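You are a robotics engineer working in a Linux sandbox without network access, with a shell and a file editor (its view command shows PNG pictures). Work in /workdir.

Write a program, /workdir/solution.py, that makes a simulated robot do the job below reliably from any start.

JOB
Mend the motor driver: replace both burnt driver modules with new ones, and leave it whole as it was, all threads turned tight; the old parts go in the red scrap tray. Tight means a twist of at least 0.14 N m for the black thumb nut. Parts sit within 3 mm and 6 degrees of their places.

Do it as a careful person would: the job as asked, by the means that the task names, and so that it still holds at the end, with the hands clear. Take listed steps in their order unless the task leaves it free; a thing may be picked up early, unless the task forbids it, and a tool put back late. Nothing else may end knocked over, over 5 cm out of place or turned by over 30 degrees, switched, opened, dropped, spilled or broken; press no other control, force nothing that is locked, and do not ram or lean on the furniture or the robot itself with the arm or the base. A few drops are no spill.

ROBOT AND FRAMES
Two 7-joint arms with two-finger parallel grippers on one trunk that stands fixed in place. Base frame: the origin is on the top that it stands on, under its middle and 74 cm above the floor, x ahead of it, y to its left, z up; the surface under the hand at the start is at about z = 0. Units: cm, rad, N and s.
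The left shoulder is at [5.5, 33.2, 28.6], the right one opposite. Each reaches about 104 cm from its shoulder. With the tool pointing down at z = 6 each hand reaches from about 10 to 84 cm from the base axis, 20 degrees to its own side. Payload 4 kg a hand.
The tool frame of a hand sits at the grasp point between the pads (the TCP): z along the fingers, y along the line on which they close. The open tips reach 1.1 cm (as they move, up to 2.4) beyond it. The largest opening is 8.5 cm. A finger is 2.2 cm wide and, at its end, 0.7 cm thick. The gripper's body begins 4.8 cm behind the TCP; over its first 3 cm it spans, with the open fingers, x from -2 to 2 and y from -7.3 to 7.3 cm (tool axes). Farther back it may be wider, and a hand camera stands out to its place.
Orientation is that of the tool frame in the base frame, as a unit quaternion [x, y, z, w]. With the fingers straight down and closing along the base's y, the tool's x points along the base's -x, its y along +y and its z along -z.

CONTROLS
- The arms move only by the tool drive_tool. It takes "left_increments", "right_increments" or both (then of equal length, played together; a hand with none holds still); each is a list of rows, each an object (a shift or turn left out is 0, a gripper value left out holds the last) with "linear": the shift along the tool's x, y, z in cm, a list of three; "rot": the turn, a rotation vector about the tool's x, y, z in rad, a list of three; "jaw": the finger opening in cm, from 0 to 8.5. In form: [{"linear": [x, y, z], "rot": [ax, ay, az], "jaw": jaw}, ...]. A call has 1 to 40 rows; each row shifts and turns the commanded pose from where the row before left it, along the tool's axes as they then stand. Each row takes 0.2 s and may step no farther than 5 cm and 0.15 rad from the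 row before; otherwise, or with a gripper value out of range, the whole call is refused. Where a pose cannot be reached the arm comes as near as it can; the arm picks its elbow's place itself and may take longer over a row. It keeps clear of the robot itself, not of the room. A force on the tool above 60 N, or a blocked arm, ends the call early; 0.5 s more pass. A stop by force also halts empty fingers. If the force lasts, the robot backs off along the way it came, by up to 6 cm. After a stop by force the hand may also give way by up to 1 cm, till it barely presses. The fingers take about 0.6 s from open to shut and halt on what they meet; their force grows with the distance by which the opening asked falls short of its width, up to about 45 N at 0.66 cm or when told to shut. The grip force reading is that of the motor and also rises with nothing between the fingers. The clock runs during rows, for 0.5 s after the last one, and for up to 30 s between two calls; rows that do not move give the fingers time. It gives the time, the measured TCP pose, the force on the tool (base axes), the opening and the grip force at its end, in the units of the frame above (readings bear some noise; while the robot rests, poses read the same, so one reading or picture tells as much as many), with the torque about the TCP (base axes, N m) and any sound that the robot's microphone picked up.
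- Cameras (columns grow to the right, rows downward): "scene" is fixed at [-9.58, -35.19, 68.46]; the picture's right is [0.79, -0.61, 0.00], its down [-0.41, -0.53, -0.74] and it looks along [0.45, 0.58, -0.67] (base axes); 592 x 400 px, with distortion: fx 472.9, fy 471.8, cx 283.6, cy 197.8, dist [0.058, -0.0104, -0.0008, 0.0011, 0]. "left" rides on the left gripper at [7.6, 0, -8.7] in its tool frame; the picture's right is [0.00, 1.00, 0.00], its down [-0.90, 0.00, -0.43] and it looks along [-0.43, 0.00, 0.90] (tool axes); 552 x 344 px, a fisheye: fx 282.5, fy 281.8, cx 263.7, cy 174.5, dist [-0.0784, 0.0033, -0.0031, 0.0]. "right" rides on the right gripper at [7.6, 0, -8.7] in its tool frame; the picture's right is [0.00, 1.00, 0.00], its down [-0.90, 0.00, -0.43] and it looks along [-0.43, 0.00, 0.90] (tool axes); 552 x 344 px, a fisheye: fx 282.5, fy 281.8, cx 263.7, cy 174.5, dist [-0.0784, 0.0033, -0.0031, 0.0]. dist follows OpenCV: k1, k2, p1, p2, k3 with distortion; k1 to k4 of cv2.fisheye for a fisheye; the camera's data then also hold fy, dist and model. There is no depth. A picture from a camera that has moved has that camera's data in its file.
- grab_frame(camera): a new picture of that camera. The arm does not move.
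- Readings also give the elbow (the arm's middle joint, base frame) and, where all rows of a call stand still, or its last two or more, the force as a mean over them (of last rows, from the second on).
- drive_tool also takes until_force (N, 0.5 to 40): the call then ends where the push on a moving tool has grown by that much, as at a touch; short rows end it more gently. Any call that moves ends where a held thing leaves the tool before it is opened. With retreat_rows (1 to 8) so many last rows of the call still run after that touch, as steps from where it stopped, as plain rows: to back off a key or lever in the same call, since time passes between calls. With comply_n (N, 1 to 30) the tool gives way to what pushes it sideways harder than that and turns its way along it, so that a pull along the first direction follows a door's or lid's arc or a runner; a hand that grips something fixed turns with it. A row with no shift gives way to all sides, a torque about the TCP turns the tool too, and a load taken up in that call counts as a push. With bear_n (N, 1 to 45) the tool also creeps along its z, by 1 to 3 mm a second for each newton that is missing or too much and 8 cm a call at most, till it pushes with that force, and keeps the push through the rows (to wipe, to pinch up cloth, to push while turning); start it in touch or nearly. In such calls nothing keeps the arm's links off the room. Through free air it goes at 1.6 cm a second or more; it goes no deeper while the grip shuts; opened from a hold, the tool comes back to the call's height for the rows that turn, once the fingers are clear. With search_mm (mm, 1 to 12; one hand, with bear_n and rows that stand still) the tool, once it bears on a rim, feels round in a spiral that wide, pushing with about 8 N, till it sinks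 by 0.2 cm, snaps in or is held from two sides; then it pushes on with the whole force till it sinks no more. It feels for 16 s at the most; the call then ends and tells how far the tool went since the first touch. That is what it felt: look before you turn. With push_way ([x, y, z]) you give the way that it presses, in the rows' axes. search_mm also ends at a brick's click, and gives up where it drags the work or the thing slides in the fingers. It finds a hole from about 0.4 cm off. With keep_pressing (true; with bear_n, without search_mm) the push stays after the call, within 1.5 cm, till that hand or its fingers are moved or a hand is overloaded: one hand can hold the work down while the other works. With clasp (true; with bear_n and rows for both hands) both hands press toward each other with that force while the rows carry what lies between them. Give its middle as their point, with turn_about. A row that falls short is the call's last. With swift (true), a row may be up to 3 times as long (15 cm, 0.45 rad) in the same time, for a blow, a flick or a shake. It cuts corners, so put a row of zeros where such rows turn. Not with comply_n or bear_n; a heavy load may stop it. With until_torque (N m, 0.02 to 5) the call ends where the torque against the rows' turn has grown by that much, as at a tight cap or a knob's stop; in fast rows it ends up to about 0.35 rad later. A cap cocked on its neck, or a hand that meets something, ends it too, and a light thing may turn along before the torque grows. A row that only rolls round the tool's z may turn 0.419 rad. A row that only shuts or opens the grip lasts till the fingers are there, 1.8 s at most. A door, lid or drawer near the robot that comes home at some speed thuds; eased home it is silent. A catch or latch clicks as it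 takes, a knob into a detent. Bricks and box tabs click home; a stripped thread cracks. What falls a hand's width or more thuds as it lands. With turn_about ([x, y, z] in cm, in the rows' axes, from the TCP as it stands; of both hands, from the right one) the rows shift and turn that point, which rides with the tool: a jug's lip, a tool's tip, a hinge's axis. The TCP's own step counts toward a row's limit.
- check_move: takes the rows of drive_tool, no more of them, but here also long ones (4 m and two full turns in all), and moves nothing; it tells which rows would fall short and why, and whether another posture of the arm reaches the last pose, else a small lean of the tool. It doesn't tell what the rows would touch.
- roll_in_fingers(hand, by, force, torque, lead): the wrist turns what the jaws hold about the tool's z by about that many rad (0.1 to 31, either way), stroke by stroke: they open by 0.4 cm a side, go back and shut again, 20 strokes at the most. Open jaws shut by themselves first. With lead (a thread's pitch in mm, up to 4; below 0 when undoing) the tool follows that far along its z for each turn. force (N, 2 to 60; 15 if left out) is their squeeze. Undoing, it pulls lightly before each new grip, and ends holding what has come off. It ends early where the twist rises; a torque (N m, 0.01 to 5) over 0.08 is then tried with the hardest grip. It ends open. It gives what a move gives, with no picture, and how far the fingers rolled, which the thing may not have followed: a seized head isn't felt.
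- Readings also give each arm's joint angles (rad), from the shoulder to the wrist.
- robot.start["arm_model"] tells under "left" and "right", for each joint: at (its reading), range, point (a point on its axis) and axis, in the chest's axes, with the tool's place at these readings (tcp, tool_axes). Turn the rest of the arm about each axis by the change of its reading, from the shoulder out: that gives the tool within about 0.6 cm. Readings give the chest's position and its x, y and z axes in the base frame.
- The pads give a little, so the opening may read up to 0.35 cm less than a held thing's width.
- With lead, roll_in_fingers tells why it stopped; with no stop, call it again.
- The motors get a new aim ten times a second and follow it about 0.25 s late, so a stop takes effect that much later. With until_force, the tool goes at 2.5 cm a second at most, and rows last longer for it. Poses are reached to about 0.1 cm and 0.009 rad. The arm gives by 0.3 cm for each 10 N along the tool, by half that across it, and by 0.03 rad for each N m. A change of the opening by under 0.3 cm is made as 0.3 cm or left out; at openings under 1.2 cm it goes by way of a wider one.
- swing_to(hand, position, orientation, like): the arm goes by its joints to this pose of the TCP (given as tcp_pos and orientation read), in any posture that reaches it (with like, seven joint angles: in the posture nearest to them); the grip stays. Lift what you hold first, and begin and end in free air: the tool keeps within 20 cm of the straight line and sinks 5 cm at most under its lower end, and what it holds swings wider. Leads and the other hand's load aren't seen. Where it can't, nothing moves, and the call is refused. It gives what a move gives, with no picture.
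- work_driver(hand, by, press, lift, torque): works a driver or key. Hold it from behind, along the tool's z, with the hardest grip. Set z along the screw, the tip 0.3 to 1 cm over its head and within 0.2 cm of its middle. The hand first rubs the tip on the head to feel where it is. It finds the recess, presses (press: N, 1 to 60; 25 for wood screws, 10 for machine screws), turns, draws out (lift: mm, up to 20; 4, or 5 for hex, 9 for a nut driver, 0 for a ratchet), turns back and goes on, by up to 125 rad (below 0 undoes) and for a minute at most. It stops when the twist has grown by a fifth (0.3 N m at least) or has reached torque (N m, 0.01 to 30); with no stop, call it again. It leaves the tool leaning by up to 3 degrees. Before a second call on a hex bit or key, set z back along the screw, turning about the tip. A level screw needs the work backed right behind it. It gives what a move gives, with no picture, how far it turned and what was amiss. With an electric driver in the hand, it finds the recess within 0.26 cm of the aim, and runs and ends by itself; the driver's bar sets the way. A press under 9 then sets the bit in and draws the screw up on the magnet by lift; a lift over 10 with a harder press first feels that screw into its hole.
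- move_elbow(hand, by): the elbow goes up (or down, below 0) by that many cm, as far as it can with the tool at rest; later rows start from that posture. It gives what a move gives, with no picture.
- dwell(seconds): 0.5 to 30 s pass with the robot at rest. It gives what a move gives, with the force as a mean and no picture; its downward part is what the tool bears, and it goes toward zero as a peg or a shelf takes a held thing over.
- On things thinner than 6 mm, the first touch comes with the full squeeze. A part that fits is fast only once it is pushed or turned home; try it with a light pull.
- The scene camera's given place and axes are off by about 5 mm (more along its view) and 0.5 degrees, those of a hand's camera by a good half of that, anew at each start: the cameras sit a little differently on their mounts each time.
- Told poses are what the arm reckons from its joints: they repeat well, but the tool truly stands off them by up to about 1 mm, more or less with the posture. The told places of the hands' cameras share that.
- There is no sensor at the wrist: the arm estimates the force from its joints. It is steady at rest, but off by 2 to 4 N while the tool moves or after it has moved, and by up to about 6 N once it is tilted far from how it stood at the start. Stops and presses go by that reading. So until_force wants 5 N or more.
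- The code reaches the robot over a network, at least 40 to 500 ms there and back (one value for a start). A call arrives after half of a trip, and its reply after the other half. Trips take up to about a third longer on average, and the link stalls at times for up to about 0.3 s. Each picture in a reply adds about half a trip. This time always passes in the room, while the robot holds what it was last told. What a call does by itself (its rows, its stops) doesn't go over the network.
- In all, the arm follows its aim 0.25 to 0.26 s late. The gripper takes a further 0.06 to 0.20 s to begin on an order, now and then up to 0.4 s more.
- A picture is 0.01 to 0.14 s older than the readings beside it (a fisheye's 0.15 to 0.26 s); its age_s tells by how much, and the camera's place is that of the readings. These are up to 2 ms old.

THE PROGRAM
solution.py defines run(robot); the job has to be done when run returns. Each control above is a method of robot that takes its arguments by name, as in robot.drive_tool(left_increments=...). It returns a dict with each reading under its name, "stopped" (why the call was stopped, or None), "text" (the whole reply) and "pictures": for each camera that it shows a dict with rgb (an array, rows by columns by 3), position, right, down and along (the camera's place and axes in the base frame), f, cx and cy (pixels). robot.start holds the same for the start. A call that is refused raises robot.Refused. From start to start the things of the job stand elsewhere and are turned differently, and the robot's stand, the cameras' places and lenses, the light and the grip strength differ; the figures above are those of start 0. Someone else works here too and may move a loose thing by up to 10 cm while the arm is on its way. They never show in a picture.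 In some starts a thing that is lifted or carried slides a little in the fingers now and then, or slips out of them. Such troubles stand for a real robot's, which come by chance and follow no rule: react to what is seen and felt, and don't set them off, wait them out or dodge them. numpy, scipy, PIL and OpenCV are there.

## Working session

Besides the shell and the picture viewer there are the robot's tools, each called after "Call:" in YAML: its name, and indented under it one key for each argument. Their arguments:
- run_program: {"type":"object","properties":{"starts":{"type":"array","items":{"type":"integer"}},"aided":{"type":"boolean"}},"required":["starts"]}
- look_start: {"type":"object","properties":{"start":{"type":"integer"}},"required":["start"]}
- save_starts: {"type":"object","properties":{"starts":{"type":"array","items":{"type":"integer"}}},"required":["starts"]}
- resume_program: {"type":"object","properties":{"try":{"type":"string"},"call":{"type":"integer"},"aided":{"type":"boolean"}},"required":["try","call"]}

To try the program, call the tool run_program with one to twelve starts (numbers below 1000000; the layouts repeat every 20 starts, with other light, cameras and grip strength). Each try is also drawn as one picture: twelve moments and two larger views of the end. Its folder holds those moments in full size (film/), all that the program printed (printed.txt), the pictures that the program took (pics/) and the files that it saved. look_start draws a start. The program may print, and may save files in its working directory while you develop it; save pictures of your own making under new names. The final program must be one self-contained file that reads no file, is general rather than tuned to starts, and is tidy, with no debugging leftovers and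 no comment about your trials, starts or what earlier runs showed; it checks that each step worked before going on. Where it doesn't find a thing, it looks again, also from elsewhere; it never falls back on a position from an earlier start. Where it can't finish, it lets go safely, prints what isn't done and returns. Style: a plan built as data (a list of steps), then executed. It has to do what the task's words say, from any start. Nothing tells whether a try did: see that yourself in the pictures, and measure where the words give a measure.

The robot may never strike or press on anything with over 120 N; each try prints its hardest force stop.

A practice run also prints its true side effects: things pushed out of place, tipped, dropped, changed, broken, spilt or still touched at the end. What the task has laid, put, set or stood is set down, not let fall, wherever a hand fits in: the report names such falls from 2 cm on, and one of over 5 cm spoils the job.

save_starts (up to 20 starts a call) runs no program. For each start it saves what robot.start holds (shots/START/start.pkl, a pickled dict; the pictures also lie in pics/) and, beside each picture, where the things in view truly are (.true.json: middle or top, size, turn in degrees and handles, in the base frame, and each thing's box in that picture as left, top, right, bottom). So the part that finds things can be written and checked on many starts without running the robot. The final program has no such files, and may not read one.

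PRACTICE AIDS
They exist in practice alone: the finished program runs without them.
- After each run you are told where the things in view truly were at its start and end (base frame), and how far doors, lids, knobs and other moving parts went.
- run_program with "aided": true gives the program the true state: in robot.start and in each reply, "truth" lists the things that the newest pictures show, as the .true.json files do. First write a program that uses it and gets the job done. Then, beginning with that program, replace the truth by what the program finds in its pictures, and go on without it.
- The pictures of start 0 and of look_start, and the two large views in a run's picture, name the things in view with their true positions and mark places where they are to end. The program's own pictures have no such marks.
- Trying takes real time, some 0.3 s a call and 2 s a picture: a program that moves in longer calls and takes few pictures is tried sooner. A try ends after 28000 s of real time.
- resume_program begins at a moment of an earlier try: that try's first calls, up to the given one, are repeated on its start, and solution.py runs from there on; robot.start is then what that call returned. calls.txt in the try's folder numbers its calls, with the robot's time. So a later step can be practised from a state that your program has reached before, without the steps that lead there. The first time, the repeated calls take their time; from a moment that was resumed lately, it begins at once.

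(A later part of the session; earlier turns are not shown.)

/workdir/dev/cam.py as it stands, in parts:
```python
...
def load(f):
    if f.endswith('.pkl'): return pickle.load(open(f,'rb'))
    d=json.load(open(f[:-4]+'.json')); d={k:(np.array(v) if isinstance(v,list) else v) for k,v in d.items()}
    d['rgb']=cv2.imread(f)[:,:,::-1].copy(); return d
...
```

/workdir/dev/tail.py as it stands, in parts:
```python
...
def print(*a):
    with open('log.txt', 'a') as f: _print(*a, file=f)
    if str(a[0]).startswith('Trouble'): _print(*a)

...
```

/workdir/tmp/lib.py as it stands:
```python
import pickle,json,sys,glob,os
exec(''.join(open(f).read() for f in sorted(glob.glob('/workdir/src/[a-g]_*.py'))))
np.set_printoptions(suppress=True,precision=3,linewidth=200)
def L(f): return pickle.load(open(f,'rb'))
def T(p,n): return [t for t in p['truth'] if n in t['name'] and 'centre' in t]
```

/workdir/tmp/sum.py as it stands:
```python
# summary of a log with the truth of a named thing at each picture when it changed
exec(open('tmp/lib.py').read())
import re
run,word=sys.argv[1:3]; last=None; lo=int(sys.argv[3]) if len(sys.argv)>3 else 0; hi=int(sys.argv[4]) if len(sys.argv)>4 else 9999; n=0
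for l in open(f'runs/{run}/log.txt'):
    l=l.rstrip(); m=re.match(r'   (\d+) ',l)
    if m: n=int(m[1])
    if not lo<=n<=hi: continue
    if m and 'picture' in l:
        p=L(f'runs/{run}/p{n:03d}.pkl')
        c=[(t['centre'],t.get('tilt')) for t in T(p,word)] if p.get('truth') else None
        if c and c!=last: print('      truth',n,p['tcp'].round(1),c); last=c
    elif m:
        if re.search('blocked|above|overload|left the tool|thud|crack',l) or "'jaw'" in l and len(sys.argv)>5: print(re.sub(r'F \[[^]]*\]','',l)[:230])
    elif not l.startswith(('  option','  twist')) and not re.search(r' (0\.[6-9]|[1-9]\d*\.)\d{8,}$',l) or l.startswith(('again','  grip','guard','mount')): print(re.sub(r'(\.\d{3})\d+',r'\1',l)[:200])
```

```bash
cd /workdir && for s in 4 1 3 15 12; do echo "#### $s"; python3 tmp/sum.py 030_start$s nut 8 | head -70; done; python3 - <<'E'
exec(open('tmp/lib.py').read())
for s in (9,2,0):
    j=json.load(open(glob.glob(f'shots/{s}/pics/*scene*.true.json')[0]))
    print([t for t in (j if isinstance(j,list) else j['things']) if 'leaflet' in t['name']])
E
```

```text
#### 4
== 2 measure the driver (after call 9)
      truth 12 [33.7 11.4 16. ] [([33.5, 19.8, 8.2], 0), ([33.5, 4.2, 8.2], 0)]
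mount [ 0.269 -0.048 -0.546 -0.003  0.002  0.004] [33.56  12.023  7.5  ] -0.018 0.888
== 3 take off the right nut (after call 19)
guard [33.571 12.061  7.5  ] -0.053 0.911
DROP take off the right nut [33.68, 4.12, 12.99] None
Trouble with "take off the right nut": it slipped out of the fingers
      truth 48 [33.6  4.1 11.6] [([33.5, 19.8, 8.2], 0), ([33.6, 4.2, 8.7], 0)]
nut [33.747  4.284  9.088] [33.692  4.292  8.745] -14.988 0.0 8.044 0.303
  grip [0.   0.   1.75] 0.903
again [33.676  4.213  8.745] -5.030 0.277
      truth 60 [33.6  4.2 13.2] [([33.2, 19.5, 8.5], 6), ([33.6, 4.2, 11.3], 3)]
      truth 69 [40.6 27.1 11.6] [([33.2, 19.5, 8.5], 6), ([40.5, 27.0, 1.9], 0)]
nut [40.48  27.045  2.207] [40.52  27.016  1.9  ] 46.464 0.0 1.199 0.014
== 4 take off the left nut (after call 71)
guard [33.615 11.835  7.5  ] 2.106 0.609
      truth 91 [33.4 19.7 13. ] [([33.4, 19.7, 11.0], 3), ([40.5, 27.0, 1.9], 0)]
DROP take off the left nut [34.93, 23.84, 12.98] None
Trouble with "take off the left nut": it slipped out of the fingers
      truth 102 [34.9 23.9 11.6] [([29.8, 22.3, 1.9], 51), ([40.5, 27.0, 1.9], 0)]
nut [20.585 -1.593  1.6  ] [20.197 -1.812  0.7  ] 41.041 0.0 0.0 0.573
nut [20.149 -2.37   0.508] [20.544 -2.431  0.256] 25.756 0.0 -0.443 0.529
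nut [20.585 -1.593  1.6  ] [20.585 -2.213  0.7  ] 28.395 0.0 0.0 0.535
nut [20.502 -3.057  1.6  ] [20.512 -2.46   0.212] 60.139 0.0 -0.488 0.528
nut [53.364 -9.166  1.6  ] [54.618 -9.395  4.177] -18.764 0.0 3.476 0.564
nut [ 29.092 -21.967   1.551] [ 29.227 -22.007   0.7  ] -36.997 0.0 0.0 0.542
nut [ 28.811 -22.012   1.6  ] [ 29.191 -21.992   1.09 ] 10.965 0.0 0.389 0.551
nut [ 29.407 -21.953   1.6  ] [ 29.307 -21.972   0.975] 5.621 0.0 0.274 0.541
Trouble with "take off the left nut": the nut was not found
nut [20.164 -2.388  0.518] [20.569 -2.342  0.393] 29.523 0.0 -0.307 0.554
nut [20.607 -1.614  1.6  ] [20.611 -2.189  0.7  ] -20.046 0.0 0.0 0.544
nut [20.522 -3.059  1.6  ] [20.573 -2.354  0.383] 21.729 0.0 -0.316 0.555
nut [ 28.905 -22.028   1.277] [ 29.119 -22.023   1.06 ] 8.792 0.0 0.359 0.550
nut [ 28.782 -21.867   1.6  ] [ 29.074 -22.052   1.097] 67.658 0.0 0.397 0.555
nut [ 29.251 -22.022   1.6  ] [ 29.181 -22.02    0.97 ] -8.978 0.0 0.269 0.545
nut [ 29.146 -22.051   1.487] [ 29.27  -22.027   0.7  ] -4.504 0.0 0.0 0.504
nut [ 28.857 -22.061   1.6  ] [ 29.217 -22.042   0.7  ] 22.575 0.0 0.0 0.512
nut [ 29.518 -22.087   1.6  ] [ 29.317 -22.013   0.7  ] 90.487 0.0 0.0 0.506
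swing refused [  9.387 -26.516  11.6  ] [ 1.739  0.871  0.471  1.2   -0.389  1.156 -1.259] it found no way there; nothing moved
swing refused [ 12.351 -26.513  11.567] [ 1.694  0.878  0.484  1.192 -0.402  1.161 -1.196] it found no way there; nothing moved
swing refused [ 12.345 -32.86   11.6  ] [ 1.62   1.032  0.427  0.828 -0.374  1.341 -0.167] it found no way there; nothing moved
Trouble with "take off the left nut": the nut was not found
nut [20.347 -2.228  0.673] [20.581 -2.181  0.7  ] 50.540 0.0 0.0 0.501
nut [20.592 -1.595  1.6  ] [20.567 -2.146  0.7  ] 8.489 0.0 0.0 0.501
nut [20.769 -2.851  1.6  ] [20.57 -2.18  0.7 ] 165.797 0.0 0.0 0.502
nut [ 29.077 -22.036   1.526] [ 29.146 -22.056   0.973] 8.470 0.0 0.272 0.534
nut [ 28.9   -22.042   1.6  ] [ 29.1   -22.064   1.001] 6.993 0.0 0.300 0.539
nut [ 29.307 -22.024   1.6  ] [ 29.171 -22.053   0.953] -9.158 0.0 0.253 0.533
swing refused [  9.437 -26.439  11.6  ] [ 1.739  0.87   0.471  1.204 -0.389  1.154 -1.257] it found no way there; nothing moved
swing refused [ 12.398 -26.41   11.593] [ 1.693  0.876  0.482  1.195 -0.398  1.16  -1.201] it found no way there; nothing moved
swing refused [ 12.395 -32.783  11.6  ] [ 1.62   1.03   0.428  0.833 -0.374  1.338 -0.165] it found no way there; nothing moved
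Trouble with "take off the left nut": the nut was not found
FAILED 4 take off the left nut
#### 1
== 2 measure the driver (after call 14)
      truth 17 [28.5  6.6 16. ] [([28.5, 14.8, 8.2], 0), ([28.5, -0.8, 8.2], 0)]
mount [ 0.031 -0.157  0.284 -0.006 -0.004 -0.002] [28.497  7.057  7.5  ] 0.021 0.822
== 3 take off the right nut (after call 24)
guard [28.482  7.041  7.5  ] 0.059 0.945
      truth 44 [28.5 -0.8 13. ] [([28.5, 14.8, 8.2], 0), ([28.5, -0.7, 11.2], 0)]
DROP take off the right nut [30.8, 7.14, 13.04] None
Trouble with "take off the right nut": it slipped out of the fingers
      truth 54 [30.8  7.2 11.6] [([28.5, 14.8, 8.2], 0), ([38.5, 5.7, 2.0], 90)]
nut [38.895  5.877  1.766] [38.839  5.734  1.285] 36.460 0.0 0.585 0.503
nut [38.577  5.674  1.6  ] [38.844  5.739  1.295] 8.645 0.0 0.594 0.504
nut [38.717  5.913  1.038] [38.813  5.757  1.62 ] -1.474 179.999 1.0 0.447
nut [38.754  5.559  1.6  ] [38.817  5.753  1.62 ] 24.915 179.999 1.0 0.447
nut [39.096  5.894  1.6  ] [38.82   5.753  1.62 ] 20.255 179.999 1.0 0.447
nut [38.638  5.636  1.521] [38.716  5.708  1.324] 37.105 0.0 0.623 0.256
  grip [0.   0.   2.15] 0.529
again [38.866  5.668  1.324] 66.951 0.235
      truth 84 [38.9  5.7 13. ] [([28.5, 14.8, 8.2], 0), ([38.5, 5.7, 11.5], 90)]
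      truth 93 [35.4 22.  11.6] [([28.5, 14.8, 8.2], 0), ([35.2, 22.1, 2.2], 90)]
nut [35.265 22.104  2.185] [35.124 22.213  2.13 ] 62.474 89.999 1.199 0.040
== 4 take off the left nut (after call 95)
guard [28.508  7.053  7.5  ] -0.217 0.847
      truth 115 [28.4 14.8 13. ] [([28.5, 14.8, 11.2], 0), ([35.2, 22.1, 2.2], 90)]
   119 l drive 1 rows {'jaw': 2.5999999999999996}  -> [30.81, 20.36, 13.06]  w 2.55 q7 -0.94 el [ 9. 14. 66.] t 439.4 thud
DROP take off the left nut [30.8, 20.36, 13.05] None
Trouble with "take off the left nut": it slipped out of the fingers
      truth 126 [30.8 20.4 11.6] [([33.5, 21.6, 1.9], 180), ([36.0, 22.5, 2.2], 90)]
nut [33.502 21.656  1.781] [33.497 21.7    1.82 ] 6.470 179.999 1.2 0.287
again [33.412 21.656  1.82 ] 25.842 0.347
      truth 148 [19.2  0.  11.6] [([19.2, 0.0, 1.7], 180), ([36.0, 22.5, 2.2], 90)]
nut [19.37   0.227  1.566] [19.33   0.139  1.62 ] 19.808 179.999 0.999 0.071
again [19.223  0.071  1.62 ] 31.788 0.179
nut [19.408  0.254  1.613] [19.329  0.138  1.62 ] 7.620 179.999 1.0 0.067
again [19.238  0.015  1.62 ] 35.206 0.116
      truth 191 [19.2  0.  11.6] [([19.1, 0.1, 2.0], 90), ([36.0, 22.5, 2.2], 90)]
nut [19.192  0.166  1.741] [19.179  0.205  1.93 ] 171.897 89.999 1.0 0.114
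again [19.103  0.083  1.93 ] 175.809 0.077
      truth 213 [19.2  0.  11.6] [([19.2, 0.0, 2.0], 90), ([36.0, 22.5, 2.2], 90)]
nut [19.427  0.072  2.055] [19.33  -0.024  1.7  ] -9.286 0.0 0.999 0.152
  grip [0.   0.   1.75] 0.901
again [19.303 -0.202  1.7  ] 27.241 0.136
Trouble with "take off the left nut": the grip missed
      truth 231 [19.3  0.  11.6] [([19.1, -0.1, 2.0], 90), ([36.0, 22.5, 2.2], 90)]
nut [19.174 -0.167  1.756] [19.33  -0.252  1.795] -168.177 57.999 1.0 0.142
again [19.136 -0.345  1.795] -152.951 0.323
      truth 252 [19.2  0.  11.6] [([19.0, -0.2, 2.0], 90), ([36.0, 22.5, 2.2], 90)]
nut [19.167 -0.042  1.73 ] [19.062 -0.155  1.795] 148.583 57.999 1.0 0.050
again [19.082 -0.116  1.795] 149.226 0.283
      truth 274 [19.2  0.  11.6] [([19.2, 0.0, 2.0], 90), ([36.0, 22.5, 2.2], 90)]
nut [19.381  0.063  1.949] [19.47  -0.079  1.795] -152.095 57.999 1.0 0.125
again [19.286 -0.203  1.795] -142.485 0.316
      truth 295 [19.2  0.  11.6] [([19.1, -0.2, 2.0], 90), ([36.0, 22.5, 2.2], 90)]
nut [19.158 -0.053  1.758] [19.087 -0.167  1.795] 152.649 57.999 1.0 0.058
again [19.085 -0.14   1.795] 152.859 0.271
      truth 317 [19.2  0.  11.6] [([19.2, 0.0, 2.0], 90), ([36.0, 22.5, 2.2], 90)]
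nut [19.393  0.065  2.026] [19.346  0.003  1.7  ] 52.342 0.0 0.999 0.151
  grip [0.   0.   1.75] 0.903
again [19.304 -0.119  1.7  ] 46.728 0.192
      truth 329 [19.3 -0.1 13.1] [([19.3, 0.1, 11.5], 90), ([36.0, 22.5, 2.2], 90)]
      truth 339 [31.6 22.1 11.6] [([31.4, 22.2, 2.2], 90), ([36.0, 22.5, 2.2], 90)]
nut [31.287 22.28   1.996] [31.253 22.324  2.13 ] 37.200 89.999 1.199 0.086
ALL DONE
#### 3
== 2 measure the driver (after call 10)
      truth 13 [27.6 16.4 16. ] [([28.5, 24.8, 8.2], 0), ([28.5, 9.2, 8.2], 0)]
mount [-0.014 -0.057  0.286 -0.005 -0.    -0.003] [28.471 17.015  7.5  ] -0.084 0.822
== 3 take off the right nut (after call 20)
guard [28.472 17.002  7.5  ] -0.076 0.945
      truth 40 [28.3  9.2 13.1] [([28.5, 24.8, 8.2], 0), ([28.4, 9.2, 11.3], 0)]
DROP take off the right nut [28.49, 9.74, 13.08] None
Trouble with "take off the right nut": it slipped out of the fingers
      truth 50 [28.5  9.8 11.6] [([28.5, 24.8, 8.2], 0), ([29.4, 12.6, 8.2], 180)]
nut [29.396 12.616  8.212] [29.355 12.592  7.793] 3.323 0.0 7.093 0.357
  grip [0.  0.  2.2] 0.469
again [29.281 12.603  7.793] -2.795 0.388
      truth 62 [29.3 12.6 13.1] [([28.5, 24.8, 8.2], 0), ([29.4, 12.6, 11.2], 180)]
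      truth 71 [35.5 32.  11.6] [([28.5, 24.8, 8.2], 0), ([35.6, 32.1, 1.9], 180)]
nut [35.567 32.044  1.762] [35.553 32.07   1.82 ] 2.020 179.999 1.199 0.012
== 4 take off the left nut (after call 73)
guard [28.391 16.961  7.5  ] -0.322 0.847
      truth 93 [28.3 24.6 13. ] [([28.5, 24.7, 11.2], 0), ([35.6, 32.1, 1.9], 180)]
   98 l drive 1 rows {'jaw': 2.5999999999999996}  -> [31.32, 31.62, 13.02]  w 2.6 q7 -0.36 el [15. 18. 67.] t 370.2 thud
DROP take off the left nut [31.31, 31.62, 13.02] None
Trouble with "take off the left nut": it slipped out of the fingers
      truth 105 [31.2 31.6 11.6] [([33.9, 28.7, 1.9], 180), ([35.6, 32.1, 1.9], 180)]
nut [33.777 28.623  1.604] [33.816 28.626  1.82 ] 23.723 179.999 1.2 0.123
again [33.845 28.556  1.82 ] -15.924 0.054
      truth 127 [19.2 10.  11.6] [([19.3, 10.1, 1.7], 180), ([35.6, 32.1, 1.9], 180)]
nut [19.638 10.352  1.56 ] [19.432 10.225  1.62 ] 12.610 179.999 1.0 0.172
again [19.335 10.137  1.62 ] -7.744 0.144
      truth 149 [19.2 10.  11.5] [([18.8, 10.0, 2.0], 90), ([35.6, 32.1, 1.9], 180)]
nut [18.865 10.22   1.572] [18.922 10.138  1.795] -172.472 57.999 0.999 0.149
again [18.825 10.069  1.795] -171.931 0.315
      truth 170 [19.2 10.  11.6] [([19.3, 10.2, 2.0], 90), ([35.6, 32.1, 1.9], 180)]
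nut [19.473 10.334  1.94 ] [19.592 10.184  1.795] -158.570 57.999 1.0 0.181
again [19.359 10.059  1.795] -157.098 0.350
      truth 191 [19.2 10.  11.6] [([19.2, 9.8, 2.0], 90), ([35.6, 32.1, 1.9], 180)]
nut [19.247  9.954  1.613] [19.288  9.87   1.795] 173.575 57.999 1.0 0.138
again [19.195  9.849  1.795] 175.916 0.280
      truth 213 [19.2 10.  11.6] [([19.3, 10.1, 2.0], 90), ([35.6, 32.1, 1.9], 180)]
nut [19.499 10.234  1.952] [19.51  10.207  1.7  ] -28.688 0.0 1.0 0.193
  grip [0.   0.   1.75] 0.902
again [19.566 10.101  1.7  ] -28.275 0.315
Trouble with "take off the left nut": the grip missed
      truth 231 [19.5 10.2 11.5] [([19.5, 10.4, 2.0], 90), ([35.6, 32.1, 1.9], 180)]
nut [19.465 10.282  1.472] [19.6   10.219  1.795] 179.559 57.999 1.0 0.153
again [19.392 10.194  1.795] -175.278 0.307
      truth 253 [19.2 10.  11.6] [([19.1, 9.9, 2.0], 90), ([35.6, 32.1, 1.9], 180)]
nut [19.325 10.294  1.602] [19.312 10.212  1.31 ] 31.971 0.0 0.609 0.129
  grip [0.   0.   2.15] 0.529
again [19.253 10.121  1.31 ] 36.602 0.259
Trouble with "take off the left nut": the grip missed
      truth 271 [19.3 10.3 11.6] [([19.3, 10.1, 2.0], 90), ([35.6, 32.1, 1.9], 180)]
nut [19.342 10.287  1.582] [19.383 10.177  1.795] -176.428 57.999 1.0 0.149
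again [19.295 10.179  1.795] -175.270 0.301
      truth 292 [19.2 10.  11.6] [([19.3, 10.2, 2.0], 90), ([35.6, 32.1, 1.9], 180)]
nut [19.447 10.293  1.922] [19.513 10.23   1.7  ] -26.441 0.0 0.999 0.204
  grip [0.   0.   1.75] 0.902
again [19.569 10.097  1.7  ] -33.167 0.315
Trouble with "take off the left nut": the grip missed
FAILED 4 take off the left nut
#### 15
== 2 measure the driver (after call 11)
      truth 14 [28.4 12.3 16. ] [([28.5, 19.8, 8.2], 0), ([28.5, 4.2, 8.2], 0)]
mount [-0.017  0.003  0.337 -0.002 -0.003  0.001] [28.545 11.95   7.5  ] -0.168 0.826
== 3 take off the right nut (after call 21)
guard [28.529 11.971  7.5  ] -0.178 0.949
DROP take off the right nut [28.52, 4.12, 12.97] None
Trouble with "take off the right nut": it slipped out of the fingers
      truth 50 [28.5  4.2 11.6] [([28.5, 19.8, 8.2], 0), ([28.5, 4.2, 8.7], 0)]
nut [28.775  4.585  9.434] [28.591  4.533  9.014] 3.401 89.999 8.084 0.493
nut [28.691  3.891  8.674] [28.588  4.114  8.648] -4.340 0.0 7.948 0.472
nut [28.528  4.236  8.921] [28.548  4.097  8.669] 30.898 0.0 7.969 0.107
  grip [0.   0.   1.75] 0.902
again [28.501  4.154  8.669] 41.822 0.245
      truth 97 [28.5  4.2 12.8] [([27.8, 19.6, 9.1], 7), ([28.5, 4.2, 11.0], 7)]
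      truth 106 [35.6 26.9 11.6] [([20.5, 29.8, 8.4], 0), ([35.8, 26.9, 8.9], 0)]
nut [35.799 26.872  9.126] [35.905 26.838  8.821] -15.223 0.0 8.121 0.543
nut [36.245 26.864  8.807] [35.904 26.838  8.822] 22.574 0.0 8.121 0.543
nut [36.18  24.212  1.6  ] [35.652 23.081  0.807] 31.861 0.0 0.107 0.482
nut [36.264 22.711  1.6  ] [35.711 23.196  0.861] 34.551 0.0 0.160 0.581
nut [36.111 24.431  1.6  ] [35.697 23.323  0.418] -27.943 0.0 -0.282 0.514
   155 l swing   -> [38.41, 38.08, 11.58]  w 8.48 q7 -0.34 el [22. 26. 67.] t 500.4   stopped (left hand): the arm was blocked (forearm on something outside); the commanded pose is now the measured one
   156 l swing   -> [38.05, 38.36, 11.52]  w 8.48 q7 0.71 el [22. 26. 67.] t 504.4   stopped (left hand): the arm was blocked (forearm on something outside); the commanded pose is now the measured one
   159 l swing   -> [40.99, 37.92, 11.51]  w 8.48 q7 0.69 el [24. 26. 66.] t 512.4   stopped (left hand): the arm was blocked (forearm on something outside); the commanded pose is now the measured one
nut [19.405  0.009  1.257] [19.348 -0.008  0.659] -75.437 57.999 -0.135 0.588
nut [19.562  0.018  1.6  ] [19.34  -0.006  0.653] -74.749 57.999 -0.142 0.589
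nut [12.486 -9.932  1.084] [ 12.4   -10.18    0.447] 28.220 0.0 -0.253 0.453
nut [12.622 -9.566  1.6  ] [ 12.378 -10.084   0.7  ] 2.110 0.0 0.0 0.463
nut [12.741 -9.905  1.6  ] [ 12.412 -10.173   0.7  ] -179.005 0.0 0.0 0.453
nut [11.762 -9.967 -0.016] [ 12.475 -10.231   0.429] -72.152 57.999 -0.365 0.502
nut [12.741 -9.905  1.6  ] [ 12.578 -10.256   0.795] -73.839 57.999 0.0 0.495
nut [ 11.999 -10.346   0.648] [ 12.228 -10.307   0.164] 43.992 0.0 -0.536 0.523
nut [12.622 -9.566  1.6  ] [ 12.403 -10.194   0.43 ] 42.530 0.0 -0.269 0.527
nut [ 12.054 -10.879   1.6  ] [ 12.212 -10.349   0.16 ] 27.847 0.0 -0.539 0.525
swing refused [ 3.783  1.629 11.6  ] [ 2.312  0.42   0.883  2.231 -0.512  0.701 -1.069] it found no way there; nothing moved
swing refused [ 15.672 -30.146  11.6  ] [ 1.593  0.969  0.44   0.974 -0.377  1.267 -0.08 ] it found no way there; nothing moved
Trouble with "take off the right nut": the nut was not found
nut [36.002 26.825  9.116] [35.921 26.817  8.806] 8.365 0.0 8.105 0.535
   320 l swing   -> [38.22, 38.09, 11.53]  w 8.48 q7 -0.34 el [22. 26. 67.] t 980.5   stopped (left hand): the arm was blocked (forearm on something outside); the commanded pose is now the measured one
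   334 l swing   -> [37.85, 38.3, 11.61]  w 8.48 q7 0.67 el [22. 26. 67.] t 1015.1   stopped (left hand): the arm was blocked (forearm on something outside); the commanded pose is now the measured one
   337 l swing   -> [41.13, 36.8, 11.54]  w 8.48 q7 0.59 el [24. 26. 66.] t 1024.1   stopped (left hand): the arm was blocked (forearm on something outside); the commanded pose is now the measured one
nut [ 11.886 -10.446   0.462] [ 12.545 -10.172   0.795] -61.187 57.999 0.0 0.438
nut [12.622 -9.507  1.6  ] [ 12.363 -10.003   0.7  ] 47.166 0.0 0.0 0.499
nut [ 12.079 -10.447   1.6  ] [ 12.561 -10.17    0.795] -61.358 57.999 0.0 0.437
nut [ 11.762 -10.488   0.751] [ 12.405 -10.211   0.396] -2.888 0.0 -0.304 0.592
nut [ 12.079 -10.447   1.6  ] [ 12.651 -10.276   0.795] -75.626 57.999 0.0 0.503
nut [ 11.966 -10.374   0.459] [ 12.295 -10.21    0.267] 29.374 0.0 -0.433 0.521
nut [12.622 -9.507  1.6  ] [ 12.431 -10.169   0.416] 27.888 0.0 -0.284 0.503
swing refused [ 15.862 -30.047  11.6  ] [ 1.591  0.968  0.441  0.978 -0.377  1.265 -0.076] it found no way there; nothing moved
swing refused [ 4.158  1.143 11.6  ] [ 2.287  0.426  0.87   2.217 -0.51   0.706 -1.061] it found no way there; nothing moved
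nut [ 23.731 -22.189   1.105] [ 23.959 -22.206   0.7  ] 71.402 0.0 0.0 0.555
nut [ 23.661 -21.906   1.6  ] [ 23.884 -22.214   0.955] -52.358 0.0 0.254 0.560
nut [ 24.15  -22.173   1.6  ] [ 24.    -22.172   0.7  ] 26.582 0.0 0.0 0.554
nut [36.388 26.86   1.6  ] [36.744 26.659  1.9  ] 16.888 0.0 1.199 0.562
swing refused [ 2.583  5.308 11.6  ] [ 2.465  0.374  0.992  2.336 -0.522  0.662 -1.081] it found no way there; nothing moved
nut [4.257 1.784 1.6  ] [4.455 2.164 2.324] 34.959 0.0 1.623 0.494
Trouble with "take off the right nut": the nut was not found
nut [35.841 26.706  8.93 ] [35.92  26.818  8.813] 30.074 0.0 8.112 0.498
nut [36.101 24.049  1.6  ] [35.917 23.783  1.281] 28.410 0.0 0.580 0.562
nut [ 23.954 -22.126   1.515] [ 24.028 -22.126   0.7  ] 27.978 0.0 0.0 0.598
nut [ 24.228 -22.118   1.6  ] [ 24.099 -22.1     0.7  ] 45.143 0.0 0.0 0.592
   541 l swing   -> [38.49, 38.19, 11.62]  w 8.48 q7 -0.34 el [22. 26. 67.] t 1614.3   stopped (left hand): the arm was blocked (forearm on something outside); the commanded pose is now the measured one
   545 l swing   -> [41.26, 38.09, 11.52]  w 8.48 q7 0.64 el [24. 27. 66.] t 1626.3   stopped (left hand): the arm was blocked (forearm on something outside); the commanded pose is now the measured one
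nut [ 12.217 -10.136   0.818] [ 12.37  -10.226   0.391] 4.622 0.0 -0.309 0.490
nut [12.617 -9.541  1.6  ] [ 12.393 -10.075   0.7  ] 84.474 0.0 0.0 0.505
nut [ 12.442 -10.132   1.6  ] [ 12.36  -10.219   0.388] -152.164 0.0 -0.312 0.490
nut [ 11.773 -10.151   0.374] [ 12.581 -10.314   0.795] -78.239 57.999 0.0 0.527
nut [ 11.998 -10.309   0.599] [ 12.262 -10.236   0.283] 50.355 0.0 -0.416 0.554
nut [12.617 -9.541  1.6  ] [ 12.409 -10.126   0.7  ] 61.905 0.0 0.0 0.541
nut [ 12.125 -10.909   1.6  ] [ 12.254 -10.327   0.26 ] 15.064 0.0 -0.440 0.557
nut [36.176 23.979  1.6  ] [35.653 23.046  0.772] 57.026 0.0 0.072 0.495
#### 12
== 2 measure the driver (after call 12)
      truth 15 [33.4 11.9 16. ] [([33.5, 19.8, 8.2], 0), ([33.5, 4.2, 8.2], 0)]
mount [ 0.889  0.292 -0.73   0.004 -0.039 -0.006] [33.463 12.016  7.5  ] -0.321 0.439
Trouble with "measure the driver": the views of the fan guard do not agree
mount [ 0.239  0.164 -0.68  -0.002 -0.007 -0.001] [33.473 12.032  7.5  ] -0.029 0.862
== 3 take off the right nut (after call 35)
guard [33.486 12.001  7.5  ] -0.041 0.882
      truth 55 [33.4  4.2 13.1] [([33.6, 19.9, 8.2], 0), ([33.5, 4.2, 11.2], 0)]
      truth 64 [40.5 27.  11.6] [([33.6, 19.9, 8.2], 0), ([40.4, 27.0, 1.9], 0)]
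nut [40.442 27.009  2.261] [40.404 27.034  1.9  ] 35.163 0.0 1.200 0.013
== 4 take off the left nut (after call 66)
guard [33.536 12.082  7.5  ] -0.463 0.902
      truth 86 [33.6 19.8 13. ] [([33.6, 19.9, 11.2], 0), ([40.4, 27.0, 1.9], 0)]
   89 l drive 1 rows {'jaw': 2.5999999999999996}  -> [35.5, 24.25, 13.0]  w 2.56 q7 -1.34 el [15. 13. 64.] t 362.4 thud
DROP take off the left nut [35.43, 24.18, 13.0] None
Trouble with "take off the left nut": it slipped out of the fingers
      truth 96 [35.4 24.2 11.6] [([35.3, 24.3, 1.9], 0), ([40.4, 27.0, 1.9], 0)]
nut [35.263 24.329  2.126] [35.261 24.314  1.9  ] 17.227 0.0 1.2 0.114
  grip [0.   0.   1.75] 0.894
again [35.3   24.344  1.9  ] 42.721 0.263
      truth 108 [35.3 24.3 13.1] [([35.3, 24.3, 11.3], 0), ([40.4, 27.0, 1.9], 0)]
      truth 116 [36.5 27.1 11.6] [([36.5, 27.1, 1.9], 0), ([40.4, 27.0, 1.9], 0)]
nut [36.467 27.121  2.23 ] [36.467 27.122  1.9  ] -31.771 0.0 1.199 0.016
ALL DONE
[{'name': 'driver leaflet', 'centre': [54.7, -1.8, 13.3], 'size': [42.0, 19.3, 26.5], 'yaw': -89.0, 'tilt': 0, 'foot_top_z': [0.0, 26.5], 'box': [25, 89, 232, 323]}]
[{'name': 'driver leaflet', 'centre': [58.7, 11.2, 13.3], 'size': [42.0, 19.3, 26.5], 'yaw': -89.0, 'tilt': 0, 'foot_top_z': [0.0, 26.5], 'box': [38, 83, 270, 384]}]
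[{'name': 'driver leaflet', 'centre': [59.4, 12.9, 13.3], 'size': [42.0, 19.3, 26.5], 'yaw': -90.0, 'tilt': 0, 'foot_top_z': [0.0, 26.5], 'box': [303, 29, 524, 254]}]
```

```bash
cd /workdir && wc -l src/* && cat src/a_head.py src/b_view.py && cat build.py
```

```text
   99 src/a_head.py
   66 src/b_view.py
  159 src/c_edges.py
  179 src/d_solids.py
  205 src/f_arm.py
  727 src/g_job.py
 1435 total
"""Mend the motor driver: open it, swap the burnt modules, close it and tighten its nuts.

Lengths are in cm, forces in N. A pose is a pair (place, axes) in the base frame.
"""
import time
from collections import namedtuple
from itertools import product

import cv2
import numpy as np
from scipy.optimize import least_squares
from scipy.spatial.transform import Rotation

X, Y, Z = np.eye(3)


class Trouble(Exception):
    """A step did not work."""


# ---------------------------------------------------------------- geometry

def unit(v):
    return np.asarray(v, float) / (np.linalg.norm(v) + 1e-12)


def turn(vector):
    return Rotation.from_rotvec(vector).as_matrix()


def about(axis, degrees):
    return turn(unit(axis) * np.radians(degrees))


def down(yaw):
    """Tool axes with the fingers down; the hand camera stands out opposite to `yaw`."""
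    return about(Z, yaw) @ np.diag([-1.0, 1.0, -1.0])


def heading(v):
    return np.degrees(np.arctan2(v[1], v[0]))


def wrap(degrees, period=360):
    return (degrees + period / 2) % period - period / 2


def angle(a, b):
    return np.degrees(np.arctan2(np.linalg.norm(np.cross(a, b)), np.dot(a, b)))


def flat(v):
    return np.array([v[0], v[1], 0.0])


def apart(a, b):
    """Distance of two places, seen from above."""
    return np.hypot(a[0] - b[0], a[1] - b[1])


def swing_twist(start, end):
    """Split the turn between two tool frames into a tilt of z and a roll about it."""
    tilt = unit(np.cross(start[:, 2], end[:, 2])) * np.radians(angle(start[:, 2], end[:, 2]))
    rest = (turn(tilt) @ start).T @ end
    return tilt, np.arctan2(rest[1, 0], rest[0, 0])


class Pose:
    """A frame: its origin and its axes (as columns)."""

    def __init__(self, place, axes=np.eye(3)):
        self.place, self.axes = np.array(place, float), axes

    def __call__(self, points):
        return np.asarray(points, float) @ self.axes.T + self.place

    def __matmul__(self, other):
        return Pose(self(other.place), self.axes @ other.axes)

    def inverse(self):
        return Pose(-self.place @ self.axes, self.axes.T)

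    def nudged(self, step):
        """Shifted by step[:3] and turned by step[3:] about its own origin, in base axes."""
        return Pose(self.place + step[:3], turn(step[3:]) @ self.axes)

    def raised(self, by):
        return Pose(self.place + Z * by, self.axes)

    def at(self, z):
        return self.raised(z - self.place[2])

    @property
    def yaw(self):
        return heading(self.axes[:, 0])

    @property
    def tilt(self):
        return angle(self.axes[:, 2], Z)


# ---------------------------------------------------------------- pictures

class View:
    """A picture and where it was taken; `mount` corrects the told place of the camera."""

    def __init__(self, picture, mount=np.zeros(6)):
        self.picture = picture
        self.rgb = picture['rgb'].astype(np.float32)
        self.focal = np.array([picture['f'], picture.get('fy', picture['f'])])
        self.middle = np.array([picture['cx'], picture['cy']])
        self.told = Pose(picture['position'], np.array([picture[k] for k in ('right', 'down', 'along')]).T)
        self.remount(mount)

    def remount(self, mount):
        self.camera = self.told @ Pose(mount[:3], turn(mount[3:]))

    def bend(self, off_axis):
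        """Distance from the picture's middle, in focal lengths, of a ray at this angle."""
        k = self.picture['dist']
        if len(k) == 4:
            return off_axis * np.polyval([*k[::-1], 1], off_axis ** 2)
        r = np.tan(np.minimum(off_axis, 1.0))
        return r * np.polyval([k[1], k[0], 1], r ** 2)

    def project(self, points):
        local = self.camera.inverse()(points)
        r = np.linalg.norm(local[..., :2], axis=-1, keepdims=True) + 1e-9
        return self.middle + self.focal * local[..., :2] / r * self.bend(np.arctan2(r, local[..., 2:]))

    def hide(self, corners):
        """Black out the convex solid with these corners."""
        points = corners[:, None, None] + (corners[:, None] - corners[:, None, None]) * np.linspace(0, 1, 7)[:, None]
        cv2.fillConvexPoly(self.rgb, cv2.convexHull(np.int32(self.project(points).reshape(-1, 2))), (0, 0, 0))

    def sample(self, image, pixels):
        pixels = pixels.astype(np.float32)
        return cv2.remap(image, pixels[..., 0], pixels[..., 1], cv2.INTER_LINEAR)

    def plan(self, image, z, cell):
        """The image as a map of the level z, and the place of that map's first cell."""
        ahead = 0 if len(self.picture['dist']) == 4 else 45
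        corner = self.camera.place[:2] + unit(self.camera.axes[:2, 2]) * ahead - 45
        xs, ys = np.meshgrid(*(np.arange(c, c + 90, cell) for c in corner))
        return self.sample(image, self.project(np.dstack([xs, ys, np.full_like(xs, z)]))), corner

    def patches(self, mask, z, gap=0.2, cell=0.1):
        """The mask's patches as they would lie at height z: (pose, length, width, area) of each."""
        plan, corner = self.plan(mask.astype(np.uint8), z, cell)
        plan = cv2.morphologyEx(plan, cv2.MORPH_CLOSE, disc(gap / cell))
        found = []
        for outline in cv2.findContours(plan, cv2.RETR_EXTERNAL, cv2.CHAIN_APPROX_SIMPLE)[0]:
            middle, (a, b), degrees = cv2.minAreaRect(outline)
            pose = Pose([*(corner + np.array(middle) * cell), z], about(Z, wrap(degrees + 90 * (a > b), 180)))
            found.append((pose, max(a, b) * cell, min(a, b) * cell, cv2.contourArea(outline) * cell ** 2))
        return found


def disc(width):
    size = int(width) // 2 * 2 + 1
    return cv2.getStructuringElement(cv2.MORPH_ELLIPSE, (size, size))


def ramp(value, low, high):
    return np.clip((value - low) / (high - low), 0, 1)
"""build.py final | build.py dev [last] [run step]"""
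import os, sys, glob, base64, pickle, re
src = ''.join(open(f).read() for f in sorted(glob.glob('/workdir/src/*.py')))
if sys.argv[1] == 'final':
    src = ''.join(l for l in src.splitlines(True) if not l.rstrip().endswith('#dev'))
else:
    last = sys.argv[2] if len(sys.argv) > 2 else 'None'
    state = None
    if len(sys.argv) > 3:
        raw = open(f'/workdir/runs/{sys.argv[3]}/state{sys.argv[4]}.pkl', 'rb').read(); state = base64.b64encode(raw)
        print('resume', sys.argv[3], 'call', pickle.loads(raw)['calls'])
    src += open('/workdir/dev/tail.py').read() + f'\nLAST = {last}\nSTATE = {state!r}\nDROPS = {os.environ.get("DROPS")}\nSEED = {os.environ.get("SEED", 0)}\n'
compile(src, 'solution.py', 'exec')
open('/workdir/solution.py', 'w').write(src)
```

```bash
cd /workdir && cat src/d_solids.py
```

```text
# ---------------------------------------------------------------- small parts, by drawing and comparing

BODY, PALE, DARK, VAGUE = (255, 0, 0), (0, 255, 0), (0, 0, 255), (110, 0, 0)


class Prism:
    """A convex upright solid: an outline between two heights, and how its top and the rest look."""

    def __init__(self, outline, low, high, top, rest):
        n = len(outline)
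        self.corners = np.array([[x, y, z] for z in (low, high) for x, y in outline])
        self.faces = [list(range(n, 2 * n)), list(range(n - 1, -1, -1))]
        self.faces += [[i, (i + 1) % n, (i + 1) % n + n, i + n] for i in range(n)]
        self.looks = [top] + [rest] * (n + 1)
        a, b, c = (self.corners[[face[k] for face in self.faces]] for k in range(3))
        self.anchors, self.normals, self.levels = a, np.cross(b - a, c - b), (low, high)


def box(half_x, half_y, low, high, top, rest, y=0.0):
    return Prism([(-half_x, y - half_y), (half_x, y - half_y), (half_x, y + half_y), (-half_x, y + half_y)],
                 low, high, top, rest)


def drum(radius, low, high):
    return Prism([radius * spoke[:2] for spoke in spokes(24)], low, high, BODY, BODY)


class Window:
    """The part of a view around some points, to compare with drawings of a solid."""
    FINE = 4

    def __init__(self, view, points, radius, looks):
        around = np.reshape(points, (-1, 1, 3)) + radius * np.vstack([view.camera.axes.T[:2], -view.camera.axes.T[:2]])
        pixels = view.project(around).reshape(-1, 2)
        size = np.array(view.rgb.shape[1::-1])
        self.view = view
        self.low = np.clip(pixels.min(axis=0), 0, size - 8).astype(int)
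        high = np.clip(pixels.max(axis=0), self.low + 8, size).astype(int)
        self.seen = looks(view.rgb)[self.low[1]:high[1], self.low[0]:high[0]]

    def draw(self, solid, poses):
        height, width = self.seen.shape[:2]
        canvas = np.zeros((height * self.FINE, width * self.FINE, 3), np.uint8)
        for pose in poses:
            eye = pose.inverse()(self.view.camera.place)
            for prism in sorted(solid, key=lambda p: -abs(np.clip(eye[2], *p.levels) - eye[2])):
                pixels = (self.view.project(pose(prism.corners)) - self.low + 0.5) * self.FINE - 0.5
                facing = ((eye - prism.anchors) * prism.normals).sum(axis=1) > 0
                for k in np.flatnonzero(facing):
                    cv2.fillConvexPoly(canvas, np.int32(pixels[prism.faces[k]] * 16), prism.looks[k], shift=4)
        return cv2.GaussianBlur(cv2.resize(canvas, (width, height), interpolation=cv2.INTER_AREA) / 255, (0, 0), 0.8)

    def misses(self, solid, poses):
        """The first look must match both ways; the others only where the drawing has them."""
        drawn = self.draw(solid, poses)
        return np.r_[(drawn[..., 0] - self.seen[..., 0]).ravel(), 0.7 * (drawn[..., 1:] * (1 - self.seen[..., 1:])).ravel()]


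def mismatch(windows, solid, poses):
    """How badly the drawings fit: 0 is exact, 1 is no better than drawing nothing."""
    wrong = sum((window.misses(solid, poses) ** 2).sum() for window in windows)
    return wrong / (sum((window.seen[..., 0] ** 2).sum() for window in windows) + 1)


def fit_solid(windows, solid, pose, free, seats=(Pose([0, 0, 0]),), behind=(), rounds=8):
    """Move a pose, with a solid at each of its seats, till the drawings match the windows.

    `behind` holds the poses of like solids that stay where they are."""
    def scene(pose):
        return [*behind, *(pose @ seat for seat in seats)]

    def misses(numbers):
        return np.concatenate([window.misses(solid, scene(pose.nudged(numbers @ free))) for window in windows])

    lever = 1 + max(np.linalg.norm(seat.place[:2]) for seat in seats)
    probes = np.diag([0.05 if way[:3].any() else 0.05 / lever for way in free])
    for _ in range(rounds):
        slopes = np.array([misses(probe) - misses(-probe) for probe in probes]) / 2
        step = np.linalg.solve(slopes @ slopes.T + 0.01 * np.eye(len(free)), -slopes @ misses(0 * probes[0]))
        pose = pose.nudged(np.clip(step, -4, 4) @ probes @ free)
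        if np.abs(step).max() < 0.1:
            break
    return pose, mismatch(windows, solid, scene(pose))


def module_looks(rgb):
    """How red, how pale blue and how dark each pixel is."""
    r, g, b = cv2.split(rgb)
    red = ramp((r - np.maximum(g, b)) / (r + 40), 0.05, 0.3) * ramp(r, 50, 90) * (1 - ramp((g - b) / (r + 40), 0.15, 0.3))
    pale = ramp(cv2.GaussianBlur(g, (0, 0), 1), 70, 100) * ramp((b - r) / (b + 1), 0.1, 0.22)
    return np.dstack([np.minimum(cv2.morphologyEx(red, cv2.MORPH_CLOSE, disc(5)), 1 - pale), pale,
                      1 - ramp(rgb.max(axis=2), 80, 120)])


def grey_ground(rgb):
    """The large stretches of plain light grey."""
    level = rgb.mean(axis=2)
    grey = (np.ptp(rgb, axis=2) < 0.2 * level) & (level > 70)
    _, labels, stats, _ = cv2.connectedComponentsWithStats(np.uint8(grey))
    return grey & (stats[labels, cv2.CC_STAT_AREA] > 2000)


def black_looks(rgb):
    """A black part may shine, but it lacks the colour of the ground around it; on grey ground it is darker."""
    ground = cv2.medianBlur(rgb.astype(np.uint8), 101) + np.float32(1)
    hue = ground - ground.mean(axis=2, keepdims=True)
    rgb, colour = cv2.GaussianBlur(rgb, (0, 0), 0.8), (hue ** 2).sum(axis=2) + 1
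    brightness, coloured = rgb.sum(axis=2) / ground.sum(axis=2), ramp(np.sqrt(colour) / ground.sum(axis=2), 0.05, 0.07)
    likeness = coloured * (rgb * hue).sum(axis=2) / colour + (1 - coloured) * (brightness - 0.05)
    body = (1 - ramp(likeness, 0.3, 0.6)) * (1 - ramp(brightness, 1.3, 1.5)) * (1 - coloured * grey_ground(rgb))
    return np.dstack([cv2.morphologyEx(body, cv2.MORPH_OPEN, disc(9)), np.ones_like(body), np.ones_like(body)])


# A way to hold a part: the line on which the fingers close, its width there, the middle and half length
# of the strip that they touch, how far their tips may pass that middle, and the side that must be up, if any.
Hold = namedtuple('Hold', 'axis width middle half depth up', defaults=[0 * Z])


class Kind:
    """A kind of small part: its shape, how it looks, how it can lie, how it is held, and how aslant it can be picked."""

    def __init__(self, name, solid, looks, rests, fitting_holds, other_holds=(), lean=0):
        self.name, self.solid, self.looks, self.rests, self.lean = name, solid, looks, rests, lean
        self.fitting_holds, self.holds = fitting_holds, [*other_holds, *fitting_holds]
        self.corners = np.vstack([prism.corners for prism in solid])

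    def lowest(self, pose):
        return pose(self.corners)[:, 2].min()

    def spots(self, view):
        """Where things of this colour and size show, if they lie on the bench."""
        mask = cv2.morphologyEx(np.uint8(self.looks(view.rgb)[..., 0] > 0.5), cv2.MORPH_OPEN, disc(3))
        return [pose.place for pose, length, width, area in view.patches(mask, 1.6) if length < 5.5 and width > 0.7 and area > 1]

    def fit(self, views, guess, free, behind=()):
        windows = [Window(view, guess.place, 2.1, self.looks) for view in views]
        return fit_solid(windows, self.solid, guess, free, behind=behind)

    def fit_resting(self, views, place, floors, again=True):
        """Find which way the part lies on one of these levels: try each of its ways of resting at each heading."""
        def gap(pose):
            return min((floor - self.lowest(pose) for floor in floors), key=abs)

        windows, fits = [Window(view, place, 2.4, self.looks) for view in views], []
        for rest in self.rests:
            starts = [Pose(place, about(Z, yaw) @ rest) for yaw in range(0, 360, 20)]
            starts.sort(key=lambda pose: mismatch(windows, self.solid, [pose]))
            fits += [fit_solid(windows, self.solid, pose, SLIDE_AND_RISE) for pose in starts[:4]]
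        pose, wrong = min(fits, key=lambda fit: fit[1] * (1 if fit[0].tilt < 10 else 1.3) + 0.15 * ramp(abs(gap(fit[0])), 0.1, 0.6))
        if again and 0.13 < wrong < 0.7:
            return self.fit_resting(views, pose.place, floors, False)
        return pose.raised(gap(pose)) if abs(gap(pose)) < 0.25 else pose, wrong


def module_solid(plug, pad, pad_sides):
    """A module's origin is the middle of its board; its label points along -y."""
    return [box(0.95, 0.3, -1.08, -0.08, plug, plug), box(1.05, 1.4, -0.08, 0.08, BODY, BODY),
            box(0.63, 0.63, 0.08, 0.55, pad, pad_sides, y=0.2)]


MODULE_RESTS = [about(X, a) for a in (0, 42, -42, 180)] + [about(Y, a) for a in (84, -84)]
BY_ENDS, BY_SIDES = Hold(Y, 2.8, 0 * Z, 0.9 * X, 0.85), Hold(X, 2.1, 0 * Z, 0.9 * Y, 1.0)
BY_PAD = [Hold(axis, 1.26, np.array([0, 0.2, 0.35]), 0.6 * along, 0.2, Z) for axis, along in ((X, Y), (Y, X))]
BY_HEAD = [Hold(spoke, 1.9, 0.3 * Z, 0.3 * Z, 1.0) for spoke in spokes(8)[:4]]
BY_NECK = [Hold(spoke, 1.0, -0.4 * Z, 0.3 * Z, 0.15, -Z) for spoke in spokes(8)[:4]]
NEW = Kind('new module', module_solid(DARK, PALE, VAGUE), module_looks, MODULE_RESTS, [BY_ENDS], [BY_SIDES, *BY_PAD], 42)
BURNT = Kind('burnt module', module_solid(BODY, BODY, BODY), black_looks, MODULE_RESTS, [BY_ENDS, BY_SIDES])
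NUT = Kind('nut', [drum(0.5, -0.7, 0), drum(0.93, 0, 0.62)], black_looks, [about(X, a) for a in (0, 58, 90, 180)],
           BY_HEAD, BY_NECK, 18)


def meeting(eyes, spots):
    """Where two lines of sight come closest, and how close."""
    ways = np.array(spots) - eyes
    reaches = np.linalg.lstsq((ways * [[1], [-1]]).T, eyes[1] - eyes[0], rcond=None)[0]
    first, second = eyes + ways * reaches[:, None]
    return (first + second) / 2, np.linalg.norm(first - second)
```

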